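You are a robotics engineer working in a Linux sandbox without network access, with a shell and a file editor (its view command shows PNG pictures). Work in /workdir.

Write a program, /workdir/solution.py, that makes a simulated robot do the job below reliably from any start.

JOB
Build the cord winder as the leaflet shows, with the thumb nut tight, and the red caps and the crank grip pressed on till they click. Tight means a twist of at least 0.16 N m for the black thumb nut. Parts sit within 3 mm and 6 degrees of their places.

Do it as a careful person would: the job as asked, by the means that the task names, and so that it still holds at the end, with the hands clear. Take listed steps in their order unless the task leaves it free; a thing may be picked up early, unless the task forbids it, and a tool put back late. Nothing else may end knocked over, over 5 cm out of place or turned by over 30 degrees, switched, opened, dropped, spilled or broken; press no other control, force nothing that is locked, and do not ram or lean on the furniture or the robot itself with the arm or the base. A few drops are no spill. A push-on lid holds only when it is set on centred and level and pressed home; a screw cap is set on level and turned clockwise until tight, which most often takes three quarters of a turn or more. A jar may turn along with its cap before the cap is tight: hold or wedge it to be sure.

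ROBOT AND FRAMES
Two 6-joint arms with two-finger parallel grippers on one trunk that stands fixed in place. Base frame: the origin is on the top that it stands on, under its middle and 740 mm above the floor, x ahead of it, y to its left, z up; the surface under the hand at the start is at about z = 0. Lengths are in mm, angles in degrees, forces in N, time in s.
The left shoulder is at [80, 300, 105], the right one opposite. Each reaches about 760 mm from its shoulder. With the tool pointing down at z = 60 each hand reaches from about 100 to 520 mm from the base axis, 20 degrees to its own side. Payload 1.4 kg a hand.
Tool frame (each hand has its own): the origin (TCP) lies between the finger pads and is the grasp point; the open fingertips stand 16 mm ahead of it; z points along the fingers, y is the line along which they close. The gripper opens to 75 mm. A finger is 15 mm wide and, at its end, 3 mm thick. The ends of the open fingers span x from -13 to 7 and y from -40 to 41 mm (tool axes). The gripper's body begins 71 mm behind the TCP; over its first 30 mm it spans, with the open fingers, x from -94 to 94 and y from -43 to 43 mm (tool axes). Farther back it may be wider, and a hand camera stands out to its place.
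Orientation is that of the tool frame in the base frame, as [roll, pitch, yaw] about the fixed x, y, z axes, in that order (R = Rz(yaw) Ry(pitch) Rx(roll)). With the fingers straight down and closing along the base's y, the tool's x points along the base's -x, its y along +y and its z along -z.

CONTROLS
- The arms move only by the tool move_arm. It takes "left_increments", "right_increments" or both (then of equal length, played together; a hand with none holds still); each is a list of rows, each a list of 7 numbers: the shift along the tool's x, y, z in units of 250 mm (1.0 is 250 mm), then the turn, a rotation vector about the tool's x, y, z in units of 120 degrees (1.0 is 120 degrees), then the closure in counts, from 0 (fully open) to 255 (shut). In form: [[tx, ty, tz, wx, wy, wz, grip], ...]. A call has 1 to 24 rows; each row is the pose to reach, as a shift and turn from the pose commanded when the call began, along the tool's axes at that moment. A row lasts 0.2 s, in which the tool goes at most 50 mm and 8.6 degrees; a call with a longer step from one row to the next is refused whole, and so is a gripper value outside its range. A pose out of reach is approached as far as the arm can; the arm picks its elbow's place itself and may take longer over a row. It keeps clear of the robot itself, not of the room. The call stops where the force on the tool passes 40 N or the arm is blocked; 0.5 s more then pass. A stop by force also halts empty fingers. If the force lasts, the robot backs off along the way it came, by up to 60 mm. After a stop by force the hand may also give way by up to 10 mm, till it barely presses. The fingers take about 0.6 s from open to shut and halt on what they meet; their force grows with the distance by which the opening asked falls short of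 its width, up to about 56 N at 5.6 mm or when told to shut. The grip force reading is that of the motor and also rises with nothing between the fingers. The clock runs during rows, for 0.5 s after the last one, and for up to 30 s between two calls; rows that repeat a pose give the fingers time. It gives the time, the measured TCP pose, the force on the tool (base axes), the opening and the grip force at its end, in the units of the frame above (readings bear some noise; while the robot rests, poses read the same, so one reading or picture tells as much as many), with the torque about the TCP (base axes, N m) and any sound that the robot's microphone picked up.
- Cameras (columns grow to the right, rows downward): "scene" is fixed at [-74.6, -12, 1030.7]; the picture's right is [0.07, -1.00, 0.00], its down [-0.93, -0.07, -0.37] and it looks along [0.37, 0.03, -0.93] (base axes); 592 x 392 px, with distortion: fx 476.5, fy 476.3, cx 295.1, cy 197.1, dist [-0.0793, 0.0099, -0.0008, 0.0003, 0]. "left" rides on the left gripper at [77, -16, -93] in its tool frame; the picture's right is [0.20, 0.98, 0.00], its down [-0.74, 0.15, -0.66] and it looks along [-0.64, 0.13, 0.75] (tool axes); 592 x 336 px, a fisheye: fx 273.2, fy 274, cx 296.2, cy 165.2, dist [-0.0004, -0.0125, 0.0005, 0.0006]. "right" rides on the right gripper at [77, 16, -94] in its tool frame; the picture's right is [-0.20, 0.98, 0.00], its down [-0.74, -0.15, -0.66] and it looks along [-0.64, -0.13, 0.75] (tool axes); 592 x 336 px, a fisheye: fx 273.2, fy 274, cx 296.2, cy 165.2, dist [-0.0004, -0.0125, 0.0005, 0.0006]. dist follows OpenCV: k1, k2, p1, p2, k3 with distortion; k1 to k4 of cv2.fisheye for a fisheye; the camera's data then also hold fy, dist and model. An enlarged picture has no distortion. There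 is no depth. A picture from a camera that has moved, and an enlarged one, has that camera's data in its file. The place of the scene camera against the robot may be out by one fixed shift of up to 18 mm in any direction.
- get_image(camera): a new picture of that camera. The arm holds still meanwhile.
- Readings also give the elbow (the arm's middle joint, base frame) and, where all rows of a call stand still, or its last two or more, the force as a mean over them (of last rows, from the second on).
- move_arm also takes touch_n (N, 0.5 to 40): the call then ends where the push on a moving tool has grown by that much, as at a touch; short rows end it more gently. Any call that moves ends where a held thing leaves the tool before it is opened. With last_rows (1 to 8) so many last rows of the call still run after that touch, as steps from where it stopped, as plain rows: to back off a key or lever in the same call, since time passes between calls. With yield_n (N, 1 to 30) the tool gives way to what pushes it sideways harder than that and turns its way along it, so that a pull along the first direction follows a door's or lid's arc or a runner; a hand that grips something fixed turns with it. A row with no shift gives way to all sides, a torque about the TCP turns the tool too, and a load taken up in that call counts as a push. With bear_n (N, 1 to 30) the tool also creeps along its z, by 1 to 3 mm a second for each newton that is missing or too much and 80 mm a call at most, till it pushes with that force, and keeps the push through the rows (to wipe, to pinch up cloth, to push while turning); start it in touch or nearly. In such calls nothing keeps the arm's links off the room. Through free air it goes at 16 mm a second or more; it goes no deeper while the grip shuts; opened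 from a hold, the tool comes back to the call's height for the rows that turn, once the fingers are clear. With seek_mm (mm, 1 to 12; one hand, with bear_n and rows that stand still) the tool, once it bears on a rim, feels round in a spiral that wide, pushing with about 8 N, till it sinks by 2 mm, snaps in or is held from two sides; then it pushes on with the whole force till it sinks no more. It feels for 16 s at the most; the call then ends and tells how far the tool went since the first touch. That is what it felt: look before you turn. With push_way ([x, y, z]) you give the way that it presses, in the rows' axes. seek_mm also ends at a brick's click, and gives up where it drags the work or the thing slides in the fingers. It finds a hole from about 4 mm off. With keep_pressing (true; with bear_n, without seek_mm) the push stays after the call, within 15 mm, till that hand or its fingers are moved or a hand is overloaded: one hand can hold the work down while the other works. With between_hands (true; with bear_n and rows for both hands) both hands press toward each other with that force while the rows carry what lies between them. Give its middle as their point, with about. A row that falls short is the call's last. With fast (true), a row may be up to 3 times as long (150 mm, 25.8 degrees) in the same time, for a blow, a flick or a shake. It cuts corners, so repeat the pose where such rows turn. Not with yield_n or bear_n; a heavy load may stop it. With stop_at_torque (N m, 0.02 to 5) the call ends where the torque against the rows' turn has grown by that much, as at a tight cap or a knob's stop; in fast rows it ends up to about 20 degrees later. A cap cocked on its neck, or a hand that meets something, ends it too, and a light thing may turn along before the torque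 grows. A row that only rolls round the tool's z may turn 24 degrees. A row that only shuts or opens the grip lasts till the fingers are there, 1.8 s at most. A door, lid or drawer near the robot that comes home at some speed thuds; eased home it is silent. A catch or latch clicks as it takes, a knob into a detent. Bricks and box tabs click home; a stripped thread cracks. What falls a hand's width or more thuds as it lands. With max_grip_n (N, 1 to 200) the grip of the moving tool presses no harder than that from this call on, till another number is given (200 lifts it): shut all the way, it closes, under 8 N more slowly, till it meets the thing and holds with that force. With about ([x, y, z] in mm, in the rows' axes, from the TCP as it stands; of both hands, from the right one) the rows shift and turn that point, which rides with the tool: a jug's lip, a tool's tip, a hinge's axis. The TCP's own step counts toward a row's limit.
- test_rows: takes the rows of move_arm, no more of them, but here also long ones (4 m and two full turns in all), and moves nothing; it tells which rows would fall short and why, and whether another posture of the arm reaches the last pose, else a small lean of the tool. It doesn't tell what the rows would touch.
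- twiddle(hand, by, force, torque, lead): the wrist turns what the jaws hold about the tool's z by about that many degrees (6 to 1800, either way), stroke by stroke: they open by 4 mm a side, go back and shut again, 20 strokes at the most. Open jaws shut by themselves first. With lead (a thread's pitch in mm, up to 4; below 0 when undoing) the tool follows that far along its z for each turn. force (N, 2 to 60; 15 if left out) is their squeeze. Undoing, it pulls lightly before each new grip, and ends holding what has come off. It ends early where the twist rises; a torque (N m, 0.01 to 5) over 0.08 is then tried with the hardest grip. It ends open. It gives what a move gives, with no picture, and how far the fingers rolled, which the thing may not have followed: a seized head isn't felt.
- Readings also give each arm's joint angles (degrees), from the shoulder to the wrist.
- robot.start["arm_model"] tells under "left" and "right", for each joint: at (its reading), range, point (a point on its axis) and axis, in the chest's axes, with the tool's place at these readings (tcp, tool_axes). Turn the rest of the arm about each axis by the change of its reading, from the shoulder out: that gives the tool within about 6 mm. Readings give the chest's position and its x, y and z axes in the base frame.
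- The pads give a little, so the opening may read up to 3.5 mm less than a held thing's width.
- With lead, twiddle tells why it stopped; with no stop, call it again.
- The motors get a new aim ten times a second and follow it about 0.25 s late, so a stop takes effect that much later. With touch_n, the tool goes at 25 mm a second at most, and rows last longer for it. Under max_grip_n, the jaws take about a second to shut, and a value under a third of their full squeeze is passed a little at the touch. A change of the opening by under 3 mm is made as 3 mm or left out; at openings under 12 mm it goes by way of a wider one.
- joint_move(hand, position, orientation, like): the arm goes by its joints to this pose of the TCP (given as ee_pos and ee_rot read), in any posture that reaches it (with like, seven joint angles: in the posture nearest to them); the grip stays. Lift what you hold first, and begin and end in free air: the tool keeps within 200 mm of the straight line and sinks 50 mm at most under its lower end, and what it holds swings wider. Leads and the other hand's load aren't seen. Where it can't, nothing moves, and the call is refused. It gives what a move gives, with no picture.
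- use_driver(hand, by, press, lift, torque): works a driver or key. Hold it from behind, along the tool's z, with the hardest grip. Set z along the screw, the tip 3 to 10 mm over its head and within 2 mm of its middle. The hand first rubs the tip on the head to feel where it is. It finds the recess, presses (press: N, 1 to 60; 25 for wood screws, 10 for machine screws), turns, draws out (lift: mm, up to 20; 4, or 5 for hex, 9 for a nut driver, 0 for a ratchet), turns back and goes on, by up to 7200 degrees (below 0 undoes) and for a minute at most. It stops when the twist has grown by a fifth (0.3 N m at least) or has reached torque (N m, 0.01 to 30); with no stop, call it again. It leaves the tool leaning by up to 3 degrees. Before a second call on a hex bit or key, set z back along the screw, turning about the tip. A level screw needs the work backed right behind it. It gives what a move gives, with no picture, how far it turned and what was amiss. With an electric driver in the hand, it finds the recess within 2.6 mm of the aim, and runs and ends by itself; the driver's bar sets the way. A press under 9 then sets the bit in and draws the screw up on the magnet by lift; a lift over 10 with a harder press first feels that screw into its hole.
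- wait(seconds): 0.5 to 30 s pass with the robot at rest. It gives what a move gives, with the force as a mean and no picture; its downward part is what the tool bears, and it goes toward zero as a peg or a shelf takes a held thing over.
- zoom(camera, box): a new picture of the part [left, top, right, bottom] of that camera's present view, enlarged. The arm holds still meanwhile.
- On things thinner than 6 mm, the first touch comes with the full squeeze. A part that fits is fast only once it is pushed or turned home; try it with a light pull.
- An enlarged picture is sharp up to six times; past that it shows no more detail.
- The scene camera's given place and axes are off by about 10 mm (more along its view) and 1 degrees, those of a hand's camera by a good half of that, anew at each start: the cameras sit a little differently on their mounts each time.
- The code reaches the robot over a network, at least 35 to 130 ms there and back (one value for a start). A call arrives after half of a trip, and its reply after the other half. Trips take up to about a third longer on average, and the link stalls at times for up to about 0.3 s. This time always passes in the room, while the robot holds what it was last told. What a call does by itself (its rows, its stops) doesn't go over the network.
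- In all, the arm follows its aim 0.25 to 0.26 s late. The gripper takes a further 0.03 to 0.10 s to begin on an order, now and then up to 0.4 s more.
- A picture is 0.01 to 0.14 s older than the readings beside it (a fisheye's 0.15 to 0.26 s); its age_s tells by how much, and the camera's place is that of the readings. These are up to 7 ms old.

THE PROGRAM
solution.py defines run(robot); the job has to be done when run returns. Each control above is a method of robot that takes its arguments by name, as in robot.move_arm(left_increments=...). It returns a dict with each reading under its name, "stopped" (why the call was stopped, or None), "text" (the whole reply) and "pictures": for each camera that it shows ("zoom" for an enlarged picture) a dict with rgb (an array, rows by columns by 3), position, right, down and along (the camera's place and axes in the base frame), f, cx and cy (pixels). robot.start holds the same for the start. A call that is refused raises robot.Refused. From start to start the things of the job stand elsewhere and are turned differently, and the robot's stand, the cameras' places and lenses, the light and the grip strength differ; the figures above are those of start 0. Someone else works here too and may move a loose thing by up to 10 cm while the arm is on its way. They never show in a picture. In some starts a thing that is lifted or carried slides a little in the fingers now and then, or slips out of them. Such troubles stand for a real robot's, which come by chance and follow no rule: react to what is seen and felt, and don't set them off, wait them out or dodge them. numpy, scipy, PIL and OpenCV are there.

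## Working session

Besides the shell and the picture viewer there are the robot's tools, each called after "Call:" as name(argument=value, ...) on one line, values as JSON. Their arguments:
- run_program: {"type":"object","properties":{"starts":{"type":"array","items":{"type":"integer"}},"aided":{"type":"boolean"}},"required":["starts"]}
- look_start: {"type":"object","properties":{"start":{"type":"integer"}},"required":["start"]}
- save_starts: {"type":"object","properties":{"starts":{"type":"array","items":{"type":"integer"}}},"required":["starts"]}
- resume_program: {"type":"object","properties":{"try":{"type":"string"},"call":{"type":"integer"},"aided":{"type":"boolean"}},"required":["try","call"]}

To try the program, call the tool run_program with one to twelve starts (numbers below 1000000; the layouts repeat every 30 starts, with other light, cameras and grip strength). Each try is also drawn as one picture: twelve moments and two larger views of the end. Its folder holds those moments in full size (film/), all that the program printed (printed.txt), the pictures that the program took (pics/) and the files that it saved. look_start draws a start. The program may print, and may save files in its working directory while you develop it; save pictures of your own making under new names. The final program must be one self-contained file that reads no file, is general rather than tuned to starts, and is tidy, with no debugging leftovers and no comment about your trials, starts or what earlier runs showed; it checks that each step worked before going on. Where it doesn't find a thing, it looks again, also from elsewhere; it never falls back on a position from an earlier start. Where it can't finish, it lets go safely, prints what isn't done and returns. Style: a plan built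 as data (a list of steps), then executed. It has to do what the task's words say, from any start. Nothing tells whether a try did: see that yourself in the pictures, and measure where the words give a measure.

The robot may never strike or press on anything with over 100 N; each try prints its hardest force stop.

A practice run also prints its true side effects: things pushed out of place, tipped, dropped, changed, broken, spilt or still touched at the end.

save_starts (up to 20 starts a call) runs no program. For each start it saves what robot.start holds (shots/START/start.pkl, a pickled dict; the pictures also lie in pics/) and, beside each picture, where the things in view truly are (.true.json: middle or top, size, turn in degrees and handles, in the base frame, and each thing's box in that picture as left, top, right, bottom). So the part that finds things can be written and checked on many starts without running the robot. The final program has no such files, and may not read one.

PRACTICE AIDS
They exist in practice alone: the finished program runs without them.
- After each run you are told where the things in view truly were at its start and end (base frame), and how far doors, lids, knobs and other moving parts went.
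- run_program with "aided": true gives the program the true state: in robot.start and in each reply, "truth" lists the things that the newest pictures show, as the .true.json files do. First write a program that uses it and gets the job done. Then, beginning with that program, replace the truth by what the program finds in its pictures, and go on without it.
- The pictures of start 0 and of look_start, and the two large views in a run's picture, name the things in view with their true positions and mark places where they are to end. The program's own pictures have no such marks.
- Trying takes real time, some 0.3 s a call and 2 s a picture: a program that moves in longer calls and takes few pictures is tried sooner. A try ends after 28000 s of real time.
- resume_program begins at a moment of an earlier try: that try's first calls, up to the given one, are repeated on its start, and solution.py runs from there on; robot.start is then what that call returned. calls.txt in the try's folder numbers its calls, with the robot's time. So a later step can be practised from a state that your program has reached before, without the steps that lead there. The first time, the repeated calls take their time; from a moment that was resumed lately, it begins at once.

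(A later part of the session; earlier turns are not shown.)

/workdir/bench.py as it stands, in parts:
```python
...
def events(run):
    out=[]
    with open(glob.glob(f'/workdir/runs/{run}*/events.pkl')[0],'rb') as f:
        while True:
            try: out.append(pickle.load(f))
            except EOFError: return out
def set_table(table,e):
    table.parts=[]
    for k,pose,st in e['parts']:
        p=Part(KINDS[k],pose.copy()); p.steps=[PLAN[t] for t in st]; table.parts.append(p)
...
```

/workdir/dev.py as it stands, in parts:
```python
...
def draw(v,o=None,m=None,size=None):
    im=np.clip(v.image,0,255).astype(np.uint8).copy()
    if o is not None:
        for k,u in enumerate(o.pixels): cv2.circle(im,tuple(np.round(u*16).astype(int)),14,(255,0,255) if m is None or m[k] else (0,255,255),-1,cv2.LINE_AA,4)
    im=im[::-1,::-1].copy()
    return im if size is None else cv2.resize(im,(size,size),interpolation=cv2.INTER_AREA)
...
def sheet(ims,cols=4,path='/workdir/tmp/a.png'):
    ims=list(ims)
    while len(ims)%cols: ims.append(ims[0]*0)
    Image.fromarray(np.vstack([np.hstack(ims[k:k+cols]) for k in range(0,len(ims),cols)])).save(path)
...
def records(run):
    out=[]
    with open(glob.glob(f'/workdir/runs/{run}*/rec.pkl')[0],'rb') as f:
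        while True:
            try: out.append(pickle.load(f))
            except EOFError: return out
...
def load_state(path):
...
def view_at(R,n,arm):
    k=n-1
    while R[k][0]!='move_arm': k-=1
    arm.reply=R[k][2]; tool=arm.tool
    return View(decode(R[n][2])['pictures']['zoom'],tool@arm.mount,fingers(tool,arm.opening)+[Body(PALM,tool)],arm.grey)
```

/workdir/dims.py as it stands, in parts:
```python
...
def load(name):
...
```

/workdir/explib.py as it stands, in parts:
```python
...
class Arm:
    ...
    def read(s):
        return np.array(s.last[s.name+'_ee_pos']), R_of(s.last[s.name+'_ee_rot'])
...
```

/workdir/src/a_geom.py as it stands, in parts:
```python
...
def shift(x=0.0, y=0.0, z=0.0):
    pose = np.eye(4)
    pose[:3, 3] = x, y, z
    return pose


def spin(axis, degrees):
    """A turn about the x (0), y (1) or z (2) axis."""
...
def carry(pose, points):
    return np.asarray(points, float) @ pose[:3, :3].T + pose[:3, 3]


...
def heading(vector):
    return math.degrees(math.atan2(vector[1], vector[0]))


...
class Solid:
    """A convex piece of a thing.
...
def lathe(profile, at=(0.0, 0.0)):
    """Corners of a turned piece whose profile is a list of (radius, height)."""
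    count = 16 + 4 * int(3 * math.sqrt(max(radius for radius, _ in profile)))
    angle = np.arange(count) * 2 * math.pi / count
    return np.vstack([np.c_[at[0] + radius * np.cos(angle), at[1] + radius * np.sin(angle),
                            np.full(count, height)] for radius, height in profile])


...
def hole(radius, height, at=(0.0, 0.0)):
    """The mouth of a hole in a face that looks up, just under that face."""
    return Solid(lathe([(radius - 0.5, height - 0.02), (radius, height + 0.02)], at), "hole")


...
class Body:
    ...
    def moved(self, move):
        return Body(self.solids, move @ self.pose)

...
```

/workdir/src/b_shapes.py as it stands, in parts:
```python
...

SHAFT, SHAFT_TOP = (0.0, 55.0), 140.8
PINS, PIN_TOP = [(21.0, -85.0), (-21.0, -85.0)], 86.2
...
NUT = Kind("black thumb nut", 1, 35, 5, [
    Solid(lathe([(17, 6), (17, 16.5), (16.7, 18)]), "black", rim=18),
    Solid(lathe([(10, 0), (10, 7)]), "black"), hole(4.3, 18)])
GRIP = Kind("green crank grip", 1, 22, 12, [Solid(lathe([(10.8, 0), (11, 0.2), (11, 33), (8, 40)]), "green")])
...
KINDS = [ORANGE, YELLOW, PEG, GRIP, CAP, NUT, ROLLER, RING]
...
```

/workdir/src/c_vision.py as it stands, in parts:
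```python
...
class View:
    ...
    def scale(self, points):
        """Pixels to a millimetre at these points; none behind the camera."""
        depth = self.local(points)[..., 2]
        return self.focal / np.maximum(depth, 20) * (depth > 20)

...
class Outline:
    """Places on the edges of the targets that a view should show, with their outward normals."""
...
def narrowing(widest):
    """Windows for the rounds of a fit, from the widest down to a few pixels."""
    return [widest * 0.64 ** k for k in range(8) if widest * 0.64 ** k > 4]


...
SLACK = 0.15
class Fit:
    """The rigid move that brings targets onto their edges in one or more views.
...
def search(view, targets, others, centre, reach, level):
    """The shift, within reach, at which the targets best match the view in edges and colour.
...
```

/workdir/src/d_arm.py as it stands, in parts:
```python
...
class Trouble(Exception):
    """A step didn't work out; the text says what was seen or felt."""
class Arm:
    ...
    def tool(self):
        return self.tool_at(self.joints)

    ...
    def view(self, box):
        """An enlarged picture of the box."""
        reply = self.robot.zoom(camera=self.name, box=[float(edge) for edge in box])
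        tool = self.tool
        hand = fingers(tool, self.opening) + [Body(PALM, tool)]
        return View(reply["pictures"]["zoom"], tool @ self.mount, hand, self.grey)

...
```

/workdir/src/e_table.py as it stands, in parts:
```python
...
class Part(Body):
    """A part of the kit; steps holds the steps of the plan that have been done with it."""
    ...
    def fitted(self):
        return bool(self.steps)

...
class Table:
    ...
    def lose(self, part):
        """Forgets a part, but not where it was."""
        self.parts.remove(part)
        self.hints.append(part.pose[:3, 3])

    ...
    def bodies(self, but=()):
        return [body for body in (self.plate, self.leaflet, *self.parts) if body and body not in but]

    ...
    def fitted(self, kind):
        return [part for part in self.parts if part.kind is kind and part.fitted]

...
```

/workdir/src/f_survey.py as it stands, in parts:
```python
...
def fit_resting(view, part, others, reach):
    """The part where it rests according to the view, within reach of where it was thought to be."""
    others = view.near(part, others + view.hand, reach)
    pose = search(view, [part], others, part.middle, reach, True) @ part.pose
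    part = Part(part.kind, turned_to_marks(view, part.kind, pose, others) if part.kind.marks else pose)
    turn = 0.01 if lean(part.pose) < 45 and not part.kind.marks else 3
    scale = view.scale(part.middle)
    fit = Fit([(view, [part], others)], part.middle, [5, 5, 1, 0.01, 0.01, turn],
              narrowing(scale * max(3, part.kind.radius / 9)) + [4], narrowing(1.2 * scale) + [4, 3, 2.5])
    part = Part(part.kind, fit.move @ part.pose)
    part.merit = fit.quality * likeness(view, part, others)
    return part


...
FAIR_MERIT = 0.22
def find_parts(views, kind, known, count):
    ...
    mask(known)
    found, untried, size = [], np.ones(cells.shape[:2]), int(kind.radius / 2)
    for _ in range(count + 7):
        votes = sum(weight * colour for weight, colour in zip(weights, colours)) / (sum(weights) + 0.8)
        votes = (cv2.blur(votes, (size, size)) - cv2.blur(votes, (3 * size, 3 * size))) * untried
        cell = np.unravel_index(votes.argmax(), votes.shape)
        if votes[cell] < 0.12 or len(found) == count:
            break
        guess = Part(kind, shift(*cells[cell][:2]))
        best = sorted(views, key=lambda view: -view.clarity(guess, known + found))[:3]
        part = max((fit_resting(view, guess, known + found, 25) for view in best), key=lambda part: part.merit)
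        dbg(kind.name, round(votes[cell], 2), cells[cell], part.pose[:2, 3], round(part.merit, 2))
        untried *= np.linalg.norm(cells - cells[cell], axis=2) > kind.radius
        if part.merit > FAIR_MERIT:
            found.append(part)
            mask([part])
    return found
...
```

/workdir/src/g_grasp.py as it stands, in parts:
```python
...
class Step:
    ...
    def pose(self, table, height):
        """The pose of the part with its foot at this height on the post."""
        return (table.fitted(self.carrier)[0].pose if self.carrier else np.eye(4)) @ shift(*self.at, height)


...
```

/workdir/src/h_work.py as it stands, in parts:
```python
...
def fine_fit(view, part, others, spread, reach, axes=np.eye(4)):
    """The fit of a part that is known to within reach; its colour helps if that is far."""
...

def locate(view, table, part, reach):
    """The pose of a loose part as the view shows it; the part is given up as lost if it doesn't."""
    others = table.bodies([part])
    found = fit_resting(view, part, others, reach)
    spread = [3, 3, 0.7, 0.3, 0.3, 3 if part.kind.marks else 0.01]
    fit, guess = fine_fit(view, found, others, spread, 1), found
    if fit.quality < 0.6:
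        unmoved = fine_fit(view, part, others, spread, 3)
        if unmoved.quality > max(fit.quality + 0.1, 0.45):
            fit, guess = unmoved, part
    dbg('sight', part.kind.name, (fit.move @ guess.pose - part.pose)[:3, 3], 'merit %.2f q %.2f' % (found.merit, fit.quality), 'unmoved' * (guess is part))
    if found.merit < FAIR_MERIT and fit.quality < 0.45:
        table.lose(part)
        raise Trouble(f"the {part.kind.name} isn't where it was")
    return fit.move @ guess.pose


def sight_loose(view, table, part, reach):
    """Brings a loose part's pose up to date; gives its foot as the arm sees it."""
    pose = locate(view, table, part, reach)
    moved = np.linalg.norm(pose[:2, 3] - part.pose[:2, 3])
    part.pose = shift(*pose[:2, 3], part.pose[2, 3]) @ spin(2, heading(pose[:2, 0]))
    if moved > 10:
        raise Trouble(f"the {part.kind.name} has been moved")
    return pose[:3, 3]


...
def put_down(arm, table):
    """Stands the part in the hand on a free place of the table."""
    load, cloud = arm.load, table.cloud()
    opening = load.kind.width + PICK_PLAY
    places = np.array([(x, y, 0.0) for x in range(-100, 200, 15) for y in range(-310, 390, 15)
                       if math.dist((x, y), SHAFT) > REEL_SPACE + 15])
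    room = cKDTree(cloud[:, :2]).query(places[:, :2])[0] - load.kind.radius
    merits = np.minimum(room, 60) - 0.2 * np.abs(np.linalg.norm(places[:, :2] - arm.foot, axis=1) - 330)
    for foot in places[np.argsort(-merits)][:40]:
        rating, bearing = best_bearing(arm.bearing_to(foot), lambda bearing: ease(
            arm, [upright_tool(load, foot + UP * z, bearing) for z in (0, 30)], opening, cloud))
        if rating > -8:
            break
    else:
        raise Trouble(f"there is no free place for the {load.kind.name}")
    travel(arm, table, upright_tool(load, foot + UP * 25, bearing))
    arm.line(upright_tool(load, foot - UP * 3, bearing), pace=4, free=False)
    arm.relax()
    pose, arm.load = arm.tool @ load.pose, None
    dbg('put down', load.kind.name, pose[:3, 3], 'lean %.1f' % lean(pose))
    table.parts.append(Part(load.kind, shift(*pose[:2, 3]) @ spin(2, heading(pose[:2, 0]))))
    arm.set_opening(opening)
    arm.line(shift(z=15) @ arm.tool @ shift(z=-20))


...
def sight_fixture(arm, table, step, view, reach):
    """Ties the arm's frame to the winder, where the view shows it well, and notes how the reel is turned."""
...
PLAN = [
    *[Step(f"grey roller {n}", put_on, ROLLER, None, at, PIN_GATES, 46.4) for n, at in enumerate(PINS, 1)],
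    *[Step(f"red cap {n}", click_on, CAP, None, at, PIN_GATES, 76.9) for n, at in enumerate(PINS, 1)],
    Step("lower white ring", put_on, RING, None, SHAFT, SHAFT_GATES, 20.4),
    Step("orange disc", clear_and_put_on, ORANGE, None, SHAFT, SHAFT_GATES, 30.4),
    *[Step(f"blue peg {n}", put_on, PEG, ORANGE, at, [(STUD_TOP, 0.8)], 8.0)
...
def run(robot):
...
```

```bash
cd /workdir && cat > t18.py <<'E'
exec(open('/workdir/dev.py').read())
R=records('026_start38')
for t in R[0][2]['truth']: print({k:t[k] for k in t if k in('name','centre','size','top')})
last=[r for r in R if r[2].get('truth')][-1]
for t in last[2]['truth']: print(t['name'],t['centre'])
E
python3 t18.py | awk '!s[$2 $3]++' | cut -c1-150; awk '/STEP green/{c++} c==1' runs/027_start17/out.txt | grep -v "reel q\|fixture" | cut -c1-150 | head -50
```

```text
{'name': 'orange disc', 'centre': [223.0, 208.0, 16.0], 'size': [150.0, 150.0, 32.0]}
{'name': 'yellow disc', 'centre': [239.0, -339.0, 14.0], 'size': [150.0, 150.0, 28.0]}
{'name': 'white ring', 'centre': [487.0, 38.0, 5.0], 'size': [30.0, 30.0, 10.0]}
{'name': 'blue peg', 'centre': [362.0, 251.0, 31.0], 'size': [20.0, 20.0, 62.0]}
{'name': 'grey roller', 'centre': [464.0, -233.0, 15.0], 'size': [34.0, 34.0, 30.0]}
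{'name': 'black thumb nut', 'centre': [459.0, -85.0, 9.0], 'size': [35.0, 35.0, 18.0]}
{'name': 'green crank grip', 'centre': [496.0, -177.0, 20.0], 'size': [22.0, 22.0, 40.0]}
{'name': 'red cap', 'centre': [471.0, -305.0, 8.0], 'size': [18.0, 18.0, 16.0]}
orange disc [334.0, -5.0, 46.0]
yellow disc [333.0, -5.0, 102.0]
white ring [333.0, -5.0, 121.0]
blue peg [376.0, -35.0, 69.0]
blue peg [329.0, -56.0, 69.0]
blue peg [338.0, 47.0, 69.0]
blue peg [380.0, 17.0, 69.0]
blue peg [287.0, -27.0, 69.0]
blue peg [291.0, 25.0, 69.0]
grey roller [312.0, -145.0, 61.0]
grey roller [354.0, -145.0, 61.0]
black thumb nut [333.0, -5.0, 136.0]
green crank grip [298.0, -54.0, 116.0]
red cap [354.0, -145.0, 85.0]
red cap [312.0, -145.0, 85.0]
[645 990] STEP green crank grip right [160.62 -86.27] tilt 20 bearings 29 53 rating -0.0
[648 997] sight green crank grip [2.49 1.06 1.61] merit 0.65 q 0.91 
[650 998] sight green crank grip [ 3.3   3.41 -3.1 ] merit 0.35 q 0.31 
[654 1003] closed 20.4 [ 2.18  0.39 -1.19]
[656 1005]    slid? q 0.63
[656 1005] held q 0.63 change [ 1.99 -0.9  -6.3 ] [-0.76  0.32  0.09] at [ 9.95 -0.17 20.49] lean 1.1 w 20.4
[659 1012] held q 0.82 change [-0.05 -0.   -0.13] [-0.02  0.   -0.06] at [ 9.9  -0.17 20.35] lean 0.3 w 20.4
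[661 1015] held q 0.64 change [0.03 0.   0.06] [0.01 0.   0.03] at [ 9.93 -0.16 20.41] lean 0.4 w 20.4
[661 1015] miss [-0.77  0.95] gap 4.8
[663 1018] held q 0.66 change [-0.01  0.01 -0.06] [0.01 0.   0.04] at [ 9.92 -0.15 20.35] lean 0.1 w 20.4
[663 1018] miss [ 1.26 -0.13] gap 3.4
[665 1021] held q 0.68 change [-0.01  0.02 -0.05] [0.01 0.   0.01] at [ 9.91 -0.13 20.3 ] lean 0.4 w 20.4
[665 1021] miss [-0.56 -0.19] gap 3.0
[666 1025] PLUNGE green crank grip 26.5 [-0.22 -1.67 -2.97] F [-1.0, -0.7, 1.6] BLOCKED
[667 1027] PLUNGE green crank grip 26.5 [-0.86 -0.86 -3.18] F [-2.2, -3.1, 1.8] BLOCKED
[669 1028] held q 0.74 change [ 0.    0.02 -0.05] [-0.03  0.   -0.09] at [ 9.91 -0.11 20.25] lean 0.1 w 20.4
[669 1028] miss [-0.34  0.16] gap 4.9
[670 1032] PLUNGE green crank grip 26.5 [-0.59  0.1  -3.25] F [-0.5, -2.3, 1.3] BLOCKED
[671 1034] PLUNGE green crank grip 26.5 [-0.6   0.21 -3.45] F [-0.5, -0.9, 3.9] BLOCKED
[673 1035] held q 0.78 change [ 0.01 -0.01 -0.04] [-0.03  0.   -0.12] at [ 9.92 -0.12 20.21] lean 0.2 w 20.4
[673 1035] miss [-2.13  0.4 ] gap 5.0
[675 1038] held q 0.81 change [ 0.01  0.03 -0.02] [-0.08  0.   -0.25] at [ 9.93 -0.09 20.2 ] lean 0.4 w 20.4
[675 1038] miss [-0.56  0.58] gap 4.8
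[677 1041] held q 0.79 change [ 0.01 -0.01 -0.03] [-0.11 -0.   -0.33] at [ 9.94 -0.09 20.17] lean 0.9 w 20.4
[677 1041] miss [0.54 0.07] gap 4.9
[678 1045] PLUNGE green crank grip 26.5 [-0.62  0.66 -2.79] F [-1.3, -3.0, 1.8] BLOCKED
[679 1047] PLUNGE green crank grip 26.5 [-1.48  1.82 -3.18] F [-2.4, -1.5, 2.1] BLOCKED
[681 1049] held q 0.81 change [ 0.01 -0.01 -0.02] [-0.1 -0.  -0.3] at [ 9.95 -0.1  20.15] lean 0.2 w 20.4
[681 1049] miss [-0.22  0.89] gap 6.7
[683 1052] held q 0.79 change [0.02 0.01 0.  ] [-0.09 -0.   -0.27] at [ 9.96 -0.09 20.15] lean 0.1 w 20.4
[683 1052] miss [0.13 0.41] gap 6.5
[684 1055] PLUNGE green crank grip 26.5 [-0.91  0.03 -2.83] F [0.3, 0.1, 2.8] BLOCKED
[685 1057] PLUNGE green crank grip 26.5 [-1.92  0.81 -3.4 ] F [-2.1, -3.2, 3.1] BLOCKED
[687 1059] held q 0.80 change [-0.    0.02 -0.03] [-0.06 -0.   -0.19] at [ 9.96 -0.06 20.11] lean 0.1 w 20.4
[687 1059] miss [-1.73 -1.97] gap 6.9
[689 1062] held q 0.83 change [ 0.01 -0.   -0.02] [-0.09 -0.   -0.27] at [ 9.97 -0.07 20.1 ] lean 0.7 w 20.4
[689 1062] miss [0.49 0.19] gap 6.7
[690 1065] PLUNGE green crank grip 26.5 [-0.04  0.8  -2.44] F [-1.9, -1.8, 2.0] BLOCKED
[691 1067] PLUNGE green crank grip 26.5 [-1.23  1.36 -2.8 ] F [-1.1, -0.9, 4.7] BLOCKED
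[693 1069] held q 0.79 change [ 0.01 -0.   -0.02] [0.07 0.   0.18] at [ 9.98 -0.07 20.08] lean 0.1 w 20.4
[693 1069] miss [-0.78  0.46] gap 5.3
[695 1072] held q 0.83 change [ 0.    0.02 -0.02] [0.11 0.01 0.3 ] at [ 9.98 -0.05 20.06] lean 0.3 w 20.4
[695 1072] miss [-0.33 -0.26] gap 5.4
[696 1075] PLUNGE green crank grip 26.5 [ 1.87  0.56 -6.44] F [0.0, -0.4, 0.0] 
[697 1077] lowered to seat-1.0: +0.0 [0.66 1.23] F [2.7, 1.7, 2.7] w 20.4
[698 1079] pressed 8 -1.4 [-0.03 -0.9 ] F [-0.3, -0.3, 5.6] lean 0.3
[699 1080] HEARD snap
[699 1080] pressed 12 -3.5 [ 0.12 -0.94] F [-0.5, -0.7, 9.0] lean 0.3
[703 1084] SEATED green crank grip q 0.89 +0.1
[704 1090] real time 1225.2899506092072
```

```bash
cd /workdir && cat > bench2.py <<'E'
# bench2.py [kinds regex] [patch.py]: the two looks before a pick
import os; os.environ['OMP_NUM_THREADS']=os.environ['OPENBLAS_NUM_THREADS']='1'
exec(open('/workdir/dev.py').read())
import re,multiprocessing as mp
cv2.setNumThreads(1)
pat=sys.argv[1] if len(sys.argv)>1 else '.'
for f in sys.argv[2:]: exec(open(f).read())
Q=[]
def dbg(*a):
    if a[0]=='sight': Q.append(float(a[3].split()[-1]))
def cases(run):
    d=glob.glob(f'/workdir/runs/{run}*')[0]; L=open(d+'/out.txt').read().split('\n'); C=[]; cache=f'/workdir/tmp/picks_{run}.pkl'
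    if os.path.exists(cache): return pickle.load(open(cache,'rb'))
    R=records(run)
    for f in sorted(glob.glob(d+'/state_*.pkl')):
        S=pickle.load(open(f,'rb')); i=max(k for k,l in enumerate(L) if f"state {S['index']} saved at call {S['n']}" in l)
        m=re.match(r'.* (STEP|ASIDE) .* (left|right) \[(.*?)\]',L[i+1])
        if not m: continue
        calls=[]
        for l in L[i+2:]:
            if ' sight ' in l: calls.append(int(l[1:].split()[0]))
            elif ' closed ' in l or 'TROUBLE' in l: break
        calls=sorted(set(calls))
        if len(calls)==2:
            sub={}
            for n in calls:
                k=n-1
                while R[k][0]!='move_arm': k-=1
                sub[n]=R[n]; sub.update({j:('x',0,0) for j in range(k+1,n)}); sub[k]=R[k]
            C.append((f,m[2],np.array(m[3].split(),float),calls,sub))
    pickle.dump(C,open(cache,'wb')); return C
def one(run):
    out=[]
    for f,name,at,calls,R in cases(run):
        arms,table=load_state(f); arm=[a for a in arms if a.name==name][0]; part=min(table.parts,key=lambda p:np.linalg.norm(p.pose[:2,3]-at))
        if not re.search(pat,part.kind.name) or part.pose[2,3]>5: continue
        part.pose[2,3]=globals().get('TABLE_TOP',0); Q.clear()
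        try: feet=[sight_loose(view_at(R,n,arm),table,part,r) for n,r in zip(calls,(20,5))]
        except Trouble as x: print(run,calls,x); continue
        d=carry(spin(2,-heading(-arm.tool[:2,0])),feet[1]-feet[0]); d[1]*=arm.side
        out.append((run[-2:],calls[1],part.kind.name,np.r_[feet[0][2],feet[1][2],d[:2],Q[0]*10,Q[1]*10]))
    return out
runs=os.environ.get('RUNS',' '.join(os.path.basename(d) for d in sorted(glob.glob('runs/02[67]_*')))).split()
if __name__=='__main__':
    t0=time.time()
    with mp.Pool(2) as pool: A=sum(pool.map(one,runs,1),[])
    print('z wide, z close, dx, dy, 10q wide, 10q close')
    for kind in KINDS:
        B=[a for a in A if a[2]==kind.name]
        if B:
            X=np.array([a[3] for a in B]); w=B[np.argmax(np.linalg.norm(X[:,2:4],axis=1))]; v=B[X[:,5].argmin()]
            print('%-16s n=%3d'%(kind.name,len(B)),X.mean(0).round(1),'sd',X.std(0).round(1),'worst',w[3][2:4].round(1),w[0],w[1],'minq %.1f'%v[3][5],v[0],v[1])
    print('time %.0f'%(time.time()-t0))
E
python3 bench2.py
```

```text
z wide, z close, dx, dy, 10q wide, 10q close
orange disc      n= 12 [ 0.5  0.6 -0.1 -0.1  7.9  7.6] sd [0.4 0.3 0.3 0.4 0.2 0.2] worst [-0.3  0.8] 35 199 minq 7.2 34 340
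yellow disc      n= 15 [ 1.3  1.2 -0.   0.3  8.7  8.3] sd [0.5 0.6 0.4 0.4 0.1 0.4] worst [-1.2  0.7] 34 535 minq 7.5 35 386
blue peg         n=108 [ 0.7  1.4 -0.9 -0.6  8.7  8. ] sd [0.7 1.1 1.2 0.7 0.5 0.7] worst [ 3.3 -0.8] 15 384 minq 6.0 11 251
green crank grip n= 18 [ 0.8  2.3 -1.9 -0.5  8.6  7.4] sd [0.8 0.7 0.7 0.8 0.8 0.7] worst [-4.  -1.3] 13 551 minq 5.6 12 537
red cap          n= 35 [-0.2  2.4 -2.5 -0.5  8.6  8. ] sd [0.8 1.3 1.3 0.7 0.2 0.5] worst [-6.  -1.6] 17 140 minq 6.3 15 136
black thumb nut  n= 14 [ 1.5  3.2 -2.2 -1.1  8.2  5.2] sd [0.5 0.9 0.8 0.7 0.5 0.6] worst [-3.7 -0.2] 35 447 minq 4.2 35 447
grey roller      n= 33 [ 0.7  2.  -1.1 -0.4  7.6  6.8] sd [0.8 0.9 0.4 0.8 0.5 0.8] worst [-2.4 -0.7] 30 84 minq 3.0 12 99
white ring       n= 37 [ 1.8  2.5 -0.7 -0.5  6.5  8.8] sd [0.5 0.6 0.4 0.8 0.7 0.3] worst [-0.8 -2.7] 16 398 minq 7.8 15 182
time 26
```

```bash
cd /workdir && python3 - <<'E'
def rep(old,new):
    global s
    assert s.count(old)>=1,old
    s=s.replace(old,new)
s=open('src/b_shapes.py').read()
rep("SHAFT, SHAFT_TOP =","TABLE_TOP = 0.7\nSHAFT, SHAFT_TOP =")
rep('Solid(lathe([(17, 6), (17, 16.5), (16.7, 18)]), "black", rim=18)','Solid(lathe([(17.4, 6), (17.4, 16), (17, 18)]), "black", rim=18)')
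open('src/b_shapes.py','w').write(s)
s=open('src/f_survey.py').read()
rep("""    fit = Fit([(view, [part], others)], part.middle, [5, 5, 1, 0.01, 0.01, turn],
              narrowing(scale * max(3, part.kind.radius / 9)) + [4], narrowing(1.2 * scale) + [4, 3, 2.5])""",
"""    fit = Fit([(view, [part], others)], part.middle, [5, 5, 0.01, 0.01, 0.01, turn],
              narrowing(scale * max(3, part.kind.radius / 9)) + [4], narrowing(1.2 * scale) + [4, 3, 2.5],
              slack=2 * SLACK)""")
rep("guess = Part(kind, shift(*cells[cell][:2]))","guess = Part(kind, shift(*cells[cell][:2], TABLE_TOP))")
open('src/f_survey.py','w').write(s)
s=open('src/h_work.py').read()
a=s.index('def locate'); b=s.index('def sight_loose')
s=s[:a]+'''def locate(view, table, part, reach):
    """The pose of a loose part as the view shows it; the part is given up as lost if it doesn't."""
    others = table.bodies([part])
    found = fit_resting(view, part, others, reach)
    spread = [3, 3, 0.4, 0.2, 0.2, 3 if part.kind.marks else 0.01]
    fits = [(fine_fit(view, guess, others, spread, doubt), guess) for guess, doubt in ((found, 1), (part, 1.5))]
    fit, guess = max(fits, key=lambda pair: pair[0].quality)
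    dbg('sight', part.kind.name, (fit.move @ guess.pose - part.pose)[:3, 3], 'merit %.2f q %.2f' % (found.merit, fit.quality), 'unmoved' * (guess is part))
    if found.merit < FAIR_MERIT and fit.quality < 0.45:
        table.lose(part)
        raise Trouble(f"the {part.kind.name} isn't where it was")
    return fit.move @ guess.pose


'''+s[b:]
rep("shift(*pose[:2, 3]) @ spin(2, heading(pose[:2, 0]))))","shift(*pose[:2, 3], TABLE_TOP) @ spin(2, heading(pose[:2, 0]))))")
open('src/h_work.py','w').write(s)
E
python3 bench2.py
```

```text
026_start31 [402, 404] the white ring isn't where it was
026_start32 [439, 441] the white ring isn't where it was
027_start10 [136, 138] the red cap isn't where it was
027_start12 [164, 166] the white ring isn't where it was
027_start16 [156, 158] the white ring isn't where it was
027_start16 [396, 398] the white ring isn't where it was
027_start18 [402, 404] the white ring isn't where it was
026_start30 [425, 427] the white ring isn't where it was
026_start33 [134, 136] the red cap isn't where it was
026_start33 [479, 481] the white ring isn't where it was
026_start35 [445, 447] the black thumb nut isn't where it was
026_start38 [393, 395] the white ring isn't where it was
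027_start13 [393, 395] the white ring isn't where it was
027_start15 [466, 468] the white ring isn't where it was
027_start17 [138, 140] the red cap has been moved
027_start17 [165, 167] the white ring isn't where it was
027_start17 [404, 406] the white ring isn't where it was
z wide, z close, dx, dy, 10q wide, 10q close
orange disc      n= 12 [ 0.6  0.6 -0.1 -0.1  7.9  7.6] sd [0.4 0.3 0.3 0.4 0.2 0.2] worst [-0.2  0.8] 35 199 minq 7.2 34 340
yellow disc      n= 15 [ 1.3  1.1 -0.   0.3  8.7  8.4] sd [0.5 0.6 0.4 0.4 0.1 0.4] worst [-1.2  0.7] 34 535 minq 7.5 35 386
blue peg         n=108 [ 0.9  1.6 -0.9 -0.6  8.7  8.3] sd [0.2 0.6 0.6 0.7 0.5 0.6] worst [-2.4 -1.9] 17 346 minq 6.2 10 309
green crank grip n= 18 [ 0.9  2.1 -1.6 -0.5  8.6  7.8] sd [0.1 0.7 1.  0.8 0.9 0.4] worst [-3.5 -1.2] 33 637 minq 7.3 12 537
red cap          n= 32 [ 0.6  0.8  0.8 -0.2  8.7  6.6] sd [0.  0.2 0.9 0.7 0.1 1.8] worst [ 4.8 -2.2] 32 148 minq 2.9 31 133
black thumb nut  n= 13 [ 0.7  2.  -1.1 -1.1  8.2  4.3] sd [0.1 0.4 0.9 0.7 0.3 1.2] worst [-2.5 -0.7] 14 434 minq 2.4 11 407
grey roller      n= 33 [ 0.6  1.7 -0.8 -0.4  7.6  6.4] sd [0.3 0.8 1.  0.8 0.4 1.1] worst [-2.3 -1.8] 10 86 minq 1.2 14 88
white ring       n= 24 [ 0.8  1.5 -0.7 -0.4  6.5  8.4] sd [0.1 0.3 0.5 0.8 0.5 0.9] worst [-1. -2.] 34 562 minq 5.9 15 182
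time 29
```

```bash
cd /workdir && cat > t19.py <<'E'
import sys; specs=sys.argv[1:]; sys.argv=sys.argv[:1]
exec(open('/workdir/bench2.py').read().split("if __name__")[0])
ims=[]
for spec in specs:
    run,n=spec.split(':'); n=int(n)
    for f,name,at,calls,R in cases(run):
        if calls[1]!=n: continue
        arms,table=load_state(f); arm=[a for a in arms if a.name==name][0]; part=min(table.parts,key=lambda p:np.linalg.norm(p.pose[:2,3]-at)); part.pose[2,3]=TABLE_TOP
        sight_loose(view_at(R,calls[0],arm),table,part,20); v=view_at(R,n,arm)
        mv=search(v,[part],v.hand,part.middle,5,True); p=part.moved(mv); print(spec,mv[:3,3],v.scale(part.middle),np.linalg.norm(v.camera[:3,3]-part.middle),v.size)
        ims.append(draw(v,Outline(v,[p],v.hand,8),None,520))
sheet(ims,3)
E
python3 t19.py 027_start10:138 027_start17:140 027_start11:407 027_start14:88 027_start16:158 027_start17:346
```

```text
027_start10:138 [ 0.6  -1.59  0.  ] 12.174151423754282 142.17050669250008 [592 592]Traceback (most recent call last):
  File "/workdir/t19.py", line 9, in <module>
    sight_loose(view_at(R,calls[0],arm),table,part,20); v=view_at(R,n,arm)
    ~~~~~~~~~~~^^^^^^^^^^^^^^^^^^^^^^^^^^^^^^^^^^^^^^^
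  File "/workdir/src/h_work.py", line 43, in sight_loose
    raise Trouble(f"the {part.kind.name} has been moved")
Trouble: the red cap has been moved
```

View /workdir/tmp/a.png

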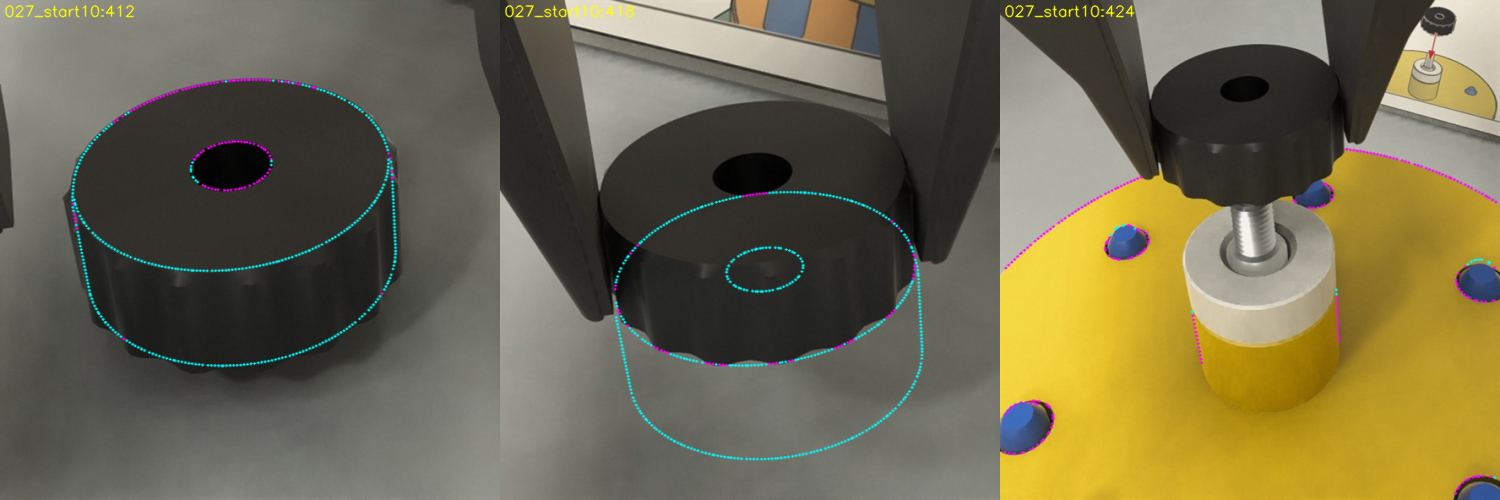

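```bash
cd /workdir && cat > t19.py <<'E'
import sys; specs=sys.argv[1:]; sys.argv=sys.argv[:1]
exec(open('/workdir/bench2.py').read().split("if __name__")[0])
def dbg(*a): print(*a)
ims=[]
for spec in specs:
    run,n=spec.split(':'); n=int(n)
    for f,name,at,calls,R in cases(run):
        if calls[1]!=n: continue
        arms,table=load_state(f); arm=[a for a in arms if a.name==name][0]; part=min(table.parts,key=lambda p:np.linalg.norm(p.pose[:2,3]-at)); part.pose[2,3]=TABLE_TOP
        try: sight_loose(view_at(R,calls[0],arm),table,part,20)
        except Trouble as x: print(x); continue
        v=view_at(R,n,arm)
        mv=search(v,[part],v.hand,part.middle,5,True); p=part.moved(mv); print(spec,mv[:3,3],v.scale(part.middle),np.linalg.norm(v.camera[:3,3]-part.middle),v.size)
        try: sight_loose(v,table,part,5)
        except Trouble as x: print(x)
        ims.append(draw(v,Outline(v,[p],v.hand,8),None,520))
sheet(ims,3)
E
python3 t19.py 027_start10:138 027_start17:140 027_start11:407 027_start14:88 027_start16:158 027_start17:346
```

```text
sight red cap [ 3.52 -0.19  0.06] merit 0.78 q 0.87 
027_start10:138 [ 0.6  -1.59  0.  ] 12.174151423754282 142.17050669250008 [592 592]
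sight red cap [ 0.73 -1.66 -0.03] merit 0.22 q 0.38 
the red cap isn't where it was
sight red cap [6.57 7.59 0.18] merit 0.74 q 0.82 
the red cap has been moved
sight black thumb nut [ 0.83  0.92 -0.17] merit 0.49 q 0.86 
027_start11:407 [-0.65  1.12  0.  ] 10.93151977186349 158.12531022557803 [592 592]
sight black thumb nut [-1.93 -0.35  1.17] merit 0.34 q 0.24 unmoved
sight grey roller [2.45 3.51 0.48] merit 0.57 q 0.82 
027_start14:88 [1.25 1.61 0.  ] 9.356309121247278 138.83982260678036 [592 592]
sight grey roller [0.16 1.89 0.75] merit 0.28 q 0.12 
sight white ring [-0.28 -2.47  0.13] merit 0.37 q 0.61 
027_start16:158 [ 1.22 -1.17  0.  ] 11.58567735527412 140.56730193210174 [592 592]
sight white ring [ 1.18 -1.23  0.11] merit 0.16 q 0.15 unmoved
the white ring isn't where it was
sight blue peg [-1.86  0.55  0.6 ] merit 0.74 q 0.84 
027_start17:346 [-1.82 -1.46  0.  ] 7.414451205009748 157.50647598127563 [592 592]
sight blue peg [-2.97 -0.75  2.01] merit 0.62 q 0.77 
```

View /workdir/tmp/a.png

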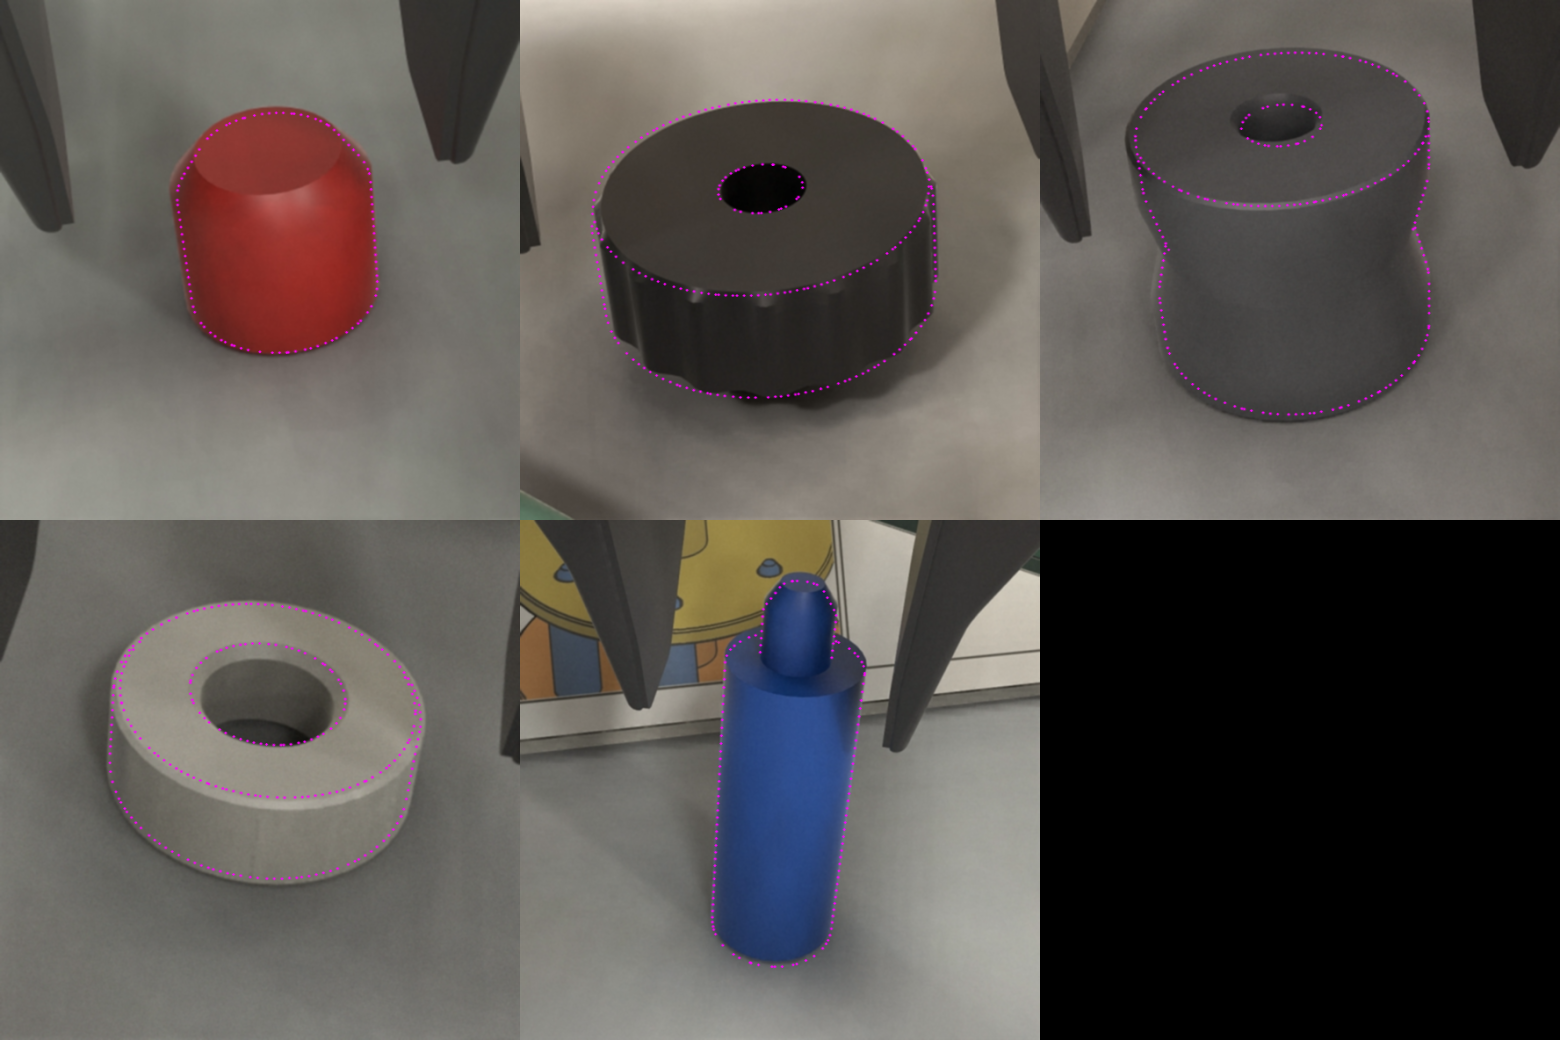

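```bash
cd /workdir && cp old/src_v4/*.py src/ && cat > t20.py <<'E'
import sys; sys.argv=sys.argv[:1]
exec(open('/workdir/bench.py').read().split("if __name__")[0])
rs=np.arange(16,17.6,0.2); T=[]; ims=[]
for d in sorted(glob.glob('runs/02[67]_*')):
    run=os.path.basename(d); E=[e for e in events(run) if e['what']=='fixture' and e['step']==15]; R=records(run); arms,table=load_state(d+'/state_00.pkl')
    e=E[-1]; arm=[a for a in arms if a.name==e['arm']][0]; arm.stand=e['stand']; set_table(table,e); view=view_at(R,e['n'],arm); step=PLAN[15]
    sight_fixture(arm,table,step,view,2); nut=table.fitted(NUT)[0]; row=[]
    for r in rs:
        b=Body([Solid(lathe([(r,17),(r,18)]),'black',rim=18),hole(4.3,18),Solid(lathe([(17.5,6),(17.5,16.9)]))],step.pose(table,step.seat))
        f=Fit([(view,[b],view.hand)],b.pose[:3,3],[.2,.2,.5,.1,.1,.01],(),(5,4,3,2,1.5,1.5)); row.append(f.quality)
    T.append(row); ims.append(draw(view)); k=np.argmax(row); print(run,rs[k].round(1),round(row[k],2),view.scale(nut.middle).round(1),end='; ')
print(); print(rs); print(np.mean(T,0))
E
python3 t20.py
```

```text
026_start30 16.4 0.61 6.2; 026_start31 16.4 0.61 6.1; 026_start32 16.2 0.6 6.1; 026_start33 16.4 0.58 6.2; 026_start34 16.4 0.58 6.1; 026_start35 16.6 0.57 6.1; 026_start37 16.4 0.63 6.1; 026_start38 16.6 0.61 5.9; 027_start10 16.6 0.56 6.0; 027_start11 16.4 0.63 6.2; 027_start12 16.8 0.56 6.1; 027_start13 16.6 0.58 6.2; 027_start14 16.6 0.68 6.0; 027_start15 16.8 0.56 6.2; 027_start16 16.8 0.56 6.2; 027_start17 16.6 0.64 6.1; 027_start18 16.6 0.62 6.1; 027_start19 16.6 0.6 6.0; 
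[16.  16.2 16.4 16.6 16.8 17.  17.2 17.4 17.6]
[0.37 0.43 0.54 0.58 0.51 0.45 0.36 0.31 0.29]
```

```bash
cd /workdir && python3 - <<'E'
def rep(old,new):
    global s
    assert s.count(old)>=1,old
    s=s.replace(old,new)
s=open('src/b_shapes.py').read()
rep('''    Solid(lathe([(17, 6), (17, 16.5), (16.7, 18)]), "black", rim=18),
''','''    Solid(lathe([(16.55, 7), (16.55, 18)]), "black", rim=18), Solid(lathe([(17.1, 6), (17.1, 16.3)]), "black"),
''')
open('src/b_shapes.py','w').write(s)
E
python3 bench2.py nut; python3 bench.py 'nut|cap|roller|grip'
```

```text
z wide, z close, dx, dy, 10q wide, 10q close
black thumb nut  n= 14 [ 1.7  1.7  0.3 -0.8  8.1  6.5] sd [0.5 0.8 0.7 0.7 0.2 0.2] worst [ 1.6 -2.3] 34 588 minq 6.1 13 421
time 3
green crank grip wide n=  8 mean [ 1.1 -0.  -0.2] sd [0.9 0.4 0.7] worst [ 3.3 -0.3 -1.6] 32 600
green crank grip fine n= 17 mean [ 0.9 -0.   0.2] sd [0.7 0.9 0.5] worst [ 2.9 -0.7 -1.2] 32 602
green crank grip late n=  2 mean [ 0.9 -0.7  0.3] sd [0.3 0.  0. ] worst [ 1.2 -0.7  0.2] 34 726
green crank grip seat n=  8 mean [-0.6 -0.7  1.2] sd [0.8 0.4 0.2] worst [-2.  -0.4  1.6] 30 592
red cap          wide n= 16 mean [ 1.   0.3 -0.2] sd [0.4 0.4 0.5] worst [2.1 0.8 0.2] 32 125
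red cap          fine n= 34 mean [0.8 0.4 0.3] sd [0.7 0.3 0.6] worst [ 2.   0.1 -0.8] 35 152
red cap          late n=  1 mean [-0.2  0.9  1.2] sd [0. 0. 0.] worst [-0.2  0.9  1.2] 30 141
red cap          seat n= 16 mean [0.  0.  0.3] sd [0.  0.  0.3] worst [0.  0.  0.6] 30 122
black thumb nut  wide n=  9 mean [ 0.8 -0.1  0.2] sd [0.7 0.4 0.5] worst [ 2.  -0.1  1.2] 35 455
black thumb nut  fine n= 19 mean [ 0.7 -0.1  0.1] sd [0.6 0.4 0.5] worst [ 1.5  0.5 -0.4] 38 431
black thumb nut  late n=  3 mean [ 1.3 -0.2  0.1] sd [0.3 0.1 0.1] worst [ 1.6 -0.2 -0.1] 31 473
black thumb nut  seat n=  9 mean [0.  0.  0.2] sd [0.  0.  0.2] worst [0.  0.  0.3] 38 439
grey roller      wide n= 16 mean [0.2 0.2 0.1] sd [0.7 0.3 0.5] worst [-2.1 -0.3  1.7] 35 102
grey roller      fine n= 37 mean [0.2 0.1 0.1] sd [0.7 0.3 0.7] worst [-2.1 -0.8  2.1] 35 104
grey roller      late n=  6 mean [0.6 0.1 0.1] sd [0.3 0.2 0.4] worst [ 1.1 -0.2  0.2] 35 83
grey roller      seat n= 16 mean [0.  0.  0.2] sd [0.  0.  0.4] worst [0.  0.  0.8] 34 103
fails [] time 63
```

```bash
cd /workdir && awk '/STEP blue peg 2/{c++} /STEP blue peg 3/{exit} c>=1' runs/027_start15/out.txt | grep -v "fixture" | cut -c1-140 | grep -v "reel q" | head -48
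```

```text
[257 338] STEP blue peg 2 left [102.66 357.62] tilt 20 bearings 0 -73 rating -1.5
[260 342] sight blue peg [-0.17 -1.15  2.11] merit 0.78 q 0.87 
[260 342] sight blue peg [-0.57 -0.86  2.33] merit 0.78 q 0.88 
[262 344] sight blue peg [-1.1   0.26  2.98] merit 0.75 q 0.85 
[264 347] closed 18.9 [ 1.1  -0.41 -0.22]
[266 349] held q 0.94 change [-0.55 -0.1   0.18] [-0.03  0.11  0.02] at [11.66  0.44 41.36] lean 0.1 w 18.9
[269 357]    slid? q 0.78
[269 357] held q 0.78 change [-1.52 -0.51  3.19] [ 0.47 -2.25 -0.02] at [10.13 -0.07 44.54] lean 2.3 w 18.9
[271 359] held q 0.62 change [-0.01  0.13 -0.1 ] [-0.06  0.   -0.15] at [10.12  0.06 44.44] lean 0.4 w 18.9
[271 359] miss [ 0.22 -1.45] gap 7.7
[273 362] held q 0.68 change [0.01 0.03 0.05] [ 0.02 -0.    0.09] at [10.13  0.09 44.49] lean 0.8 w 18.9
[273 362] miss [0.21 0.72] gap 7.7
[274 365] PLUNGE blue peg 2 23.5 [-0.02  1.01 -4.12] F [-2.6, 3.6, 1.3] BLOCKED
[275 367] PLUNGE blue peg 2 23.5 [-0.07  0.64 -4.33] F [-2.1, 2.6, 1.9] BLOCKED
[277 368] held q 0.64 change [-0.05  0.02 -0.1 ] [ 0.   -0.    0.06] at [10.09  0.11 44.39] lean 0.8 w 18.9
[277 368] miss [-0.72  0.42] gap -0.3
[279 371] held q 0.65 change [-0.01 -0.01  0.  ] [ 0.04 -0.    0.18] at [10.07  0.1  44.39] lean 0.6 w 18.9
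[279 371] miss [-1.71  0.34] gap 6.3
[281 373] held q 0.66 change [ 0.    0.02 -0.03] [0.02 0.   0.09] at [10.08  0.13 44.36] lean 0.4 w 18.9
[281 373] miss [1.42 0.16] gap 6.1
[283 376] held q 0.63 change [0.01 0.01 0.06] [ 0.05 -0.    0.17] at [10.09  0.13 44.41] lean 0.3 w 18.9
[283 376] miss [-1.4  -0.09] gap 5.2
[285 378] held q 0.64 change [-0.03  0.01 -0.1 ] [0.   0.   0.03] at [10.06  0.14 44.31] lean 0.1 w 18.9
[285 378] miss [-1.35 -0.02] gap 6.5
[287 381] held q 0.66 change [ 0.03 -0.01  0.11] [ 0.05 -0.    0.18] at [10.09  0.13 44.42] lean 0.7 w 18.9
[287 381] miss [ 2.62 -0.06] gap 6.9
[289 383] held q 0.62 change [-0.04  0.01 -0.19] [0.03 0.01 0.1 ] at [10.05  0.13 44.24] lean 0.1 w 18.9
[289 383] miss [-0.22 -0.03] gap 6.6
[290 386] PLUNGE blue peg 2 23.5 [-0.11  0.24 -3.23] F [-2.0, 2.6, -0.1] BLOCKED
[291 388] PLUNGE blue peg 2 23.5 [ 0.47 -0.03 -4.04] F [-0.2, 0.6, 3.2] BLOCKED
[293 390] held q 0.66 change [0.04 0.01 0.19] [ 0.09 -0.01  0.29] at [10.09  0.14 44.43] lean 0.3 w 18.9
[293 390] miss [-1.31 -0.18] gap 3.0
[295 392] held q 0.61 change [-0.04 -0.   -0.13] [0.03 0.   0.11] at [10.05  0.14 44.3 ] lean 0.2 w 18.9
[295 392] miss [-0.99 -0.13] gap 5.1
[297 395] held q 0.70 change [ 0.05 -0.    0.17] [ 0.05 -0.    0.15] at [10.1   0.14 44.47] lean 0.6 w 18.9
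[297 395] miss [ 2.43 -0.28] gap 5.5
[299 397] held q 0.66 change [-0.02 -0.   -0.04] [ 0.05 -0.    0.16] at [10.08  0.14 44.44] lean 0.2 w 18.9
[299 397] miss [-0.43 -0.28] gap 4.7
[300 400] PLUNGE blue peg 2 23.5 [-1.81 -0.47 -4.09] F [-1.3, 0.9, 0.6] BLOCKED
[301 402] PLUNGE blue peg 2 23.5 [-1.22 -1.18 -4.49] F [-1.7, 2.6, 0.6] BLOCKED
[303 404] held q 0.61 change [-0.04  0.01 -0.16] [0.07 0.01 0.23] at [10.04  0.15 44.28] lean 0.3 w 18.9
[303 404] miss [0.47 1.01] gap 5.1
[305 407] held q 0.66 change [0.04 0.02 0.17] [ 0.01 -0.01  0.06] at [10.08  0.17 44.45] lean 0.5 w 18.9
[305 407] miss [ 1.35 -0.43] gap 4.0
[307 409] held q 0.65 change [-0.02  0.01 -0.07] [-0.01 -0.   -0.03] at [10.06  0.17 44.38] lean 1.1 w 18.9
[307 409] miss [-0.77 -0.11] gap 3.2
[308 412] PLUNGE blue peg 2 23.5 [-0.75  0.92 -3.61] F [-2.8, 3.2, 0.7] BLOCKED
[309 414] PLUNGE blue peg 2 23.5 [-0.23  0.69 -4.02] F [0.3, -1.0, 2.4] BLOCKED
```

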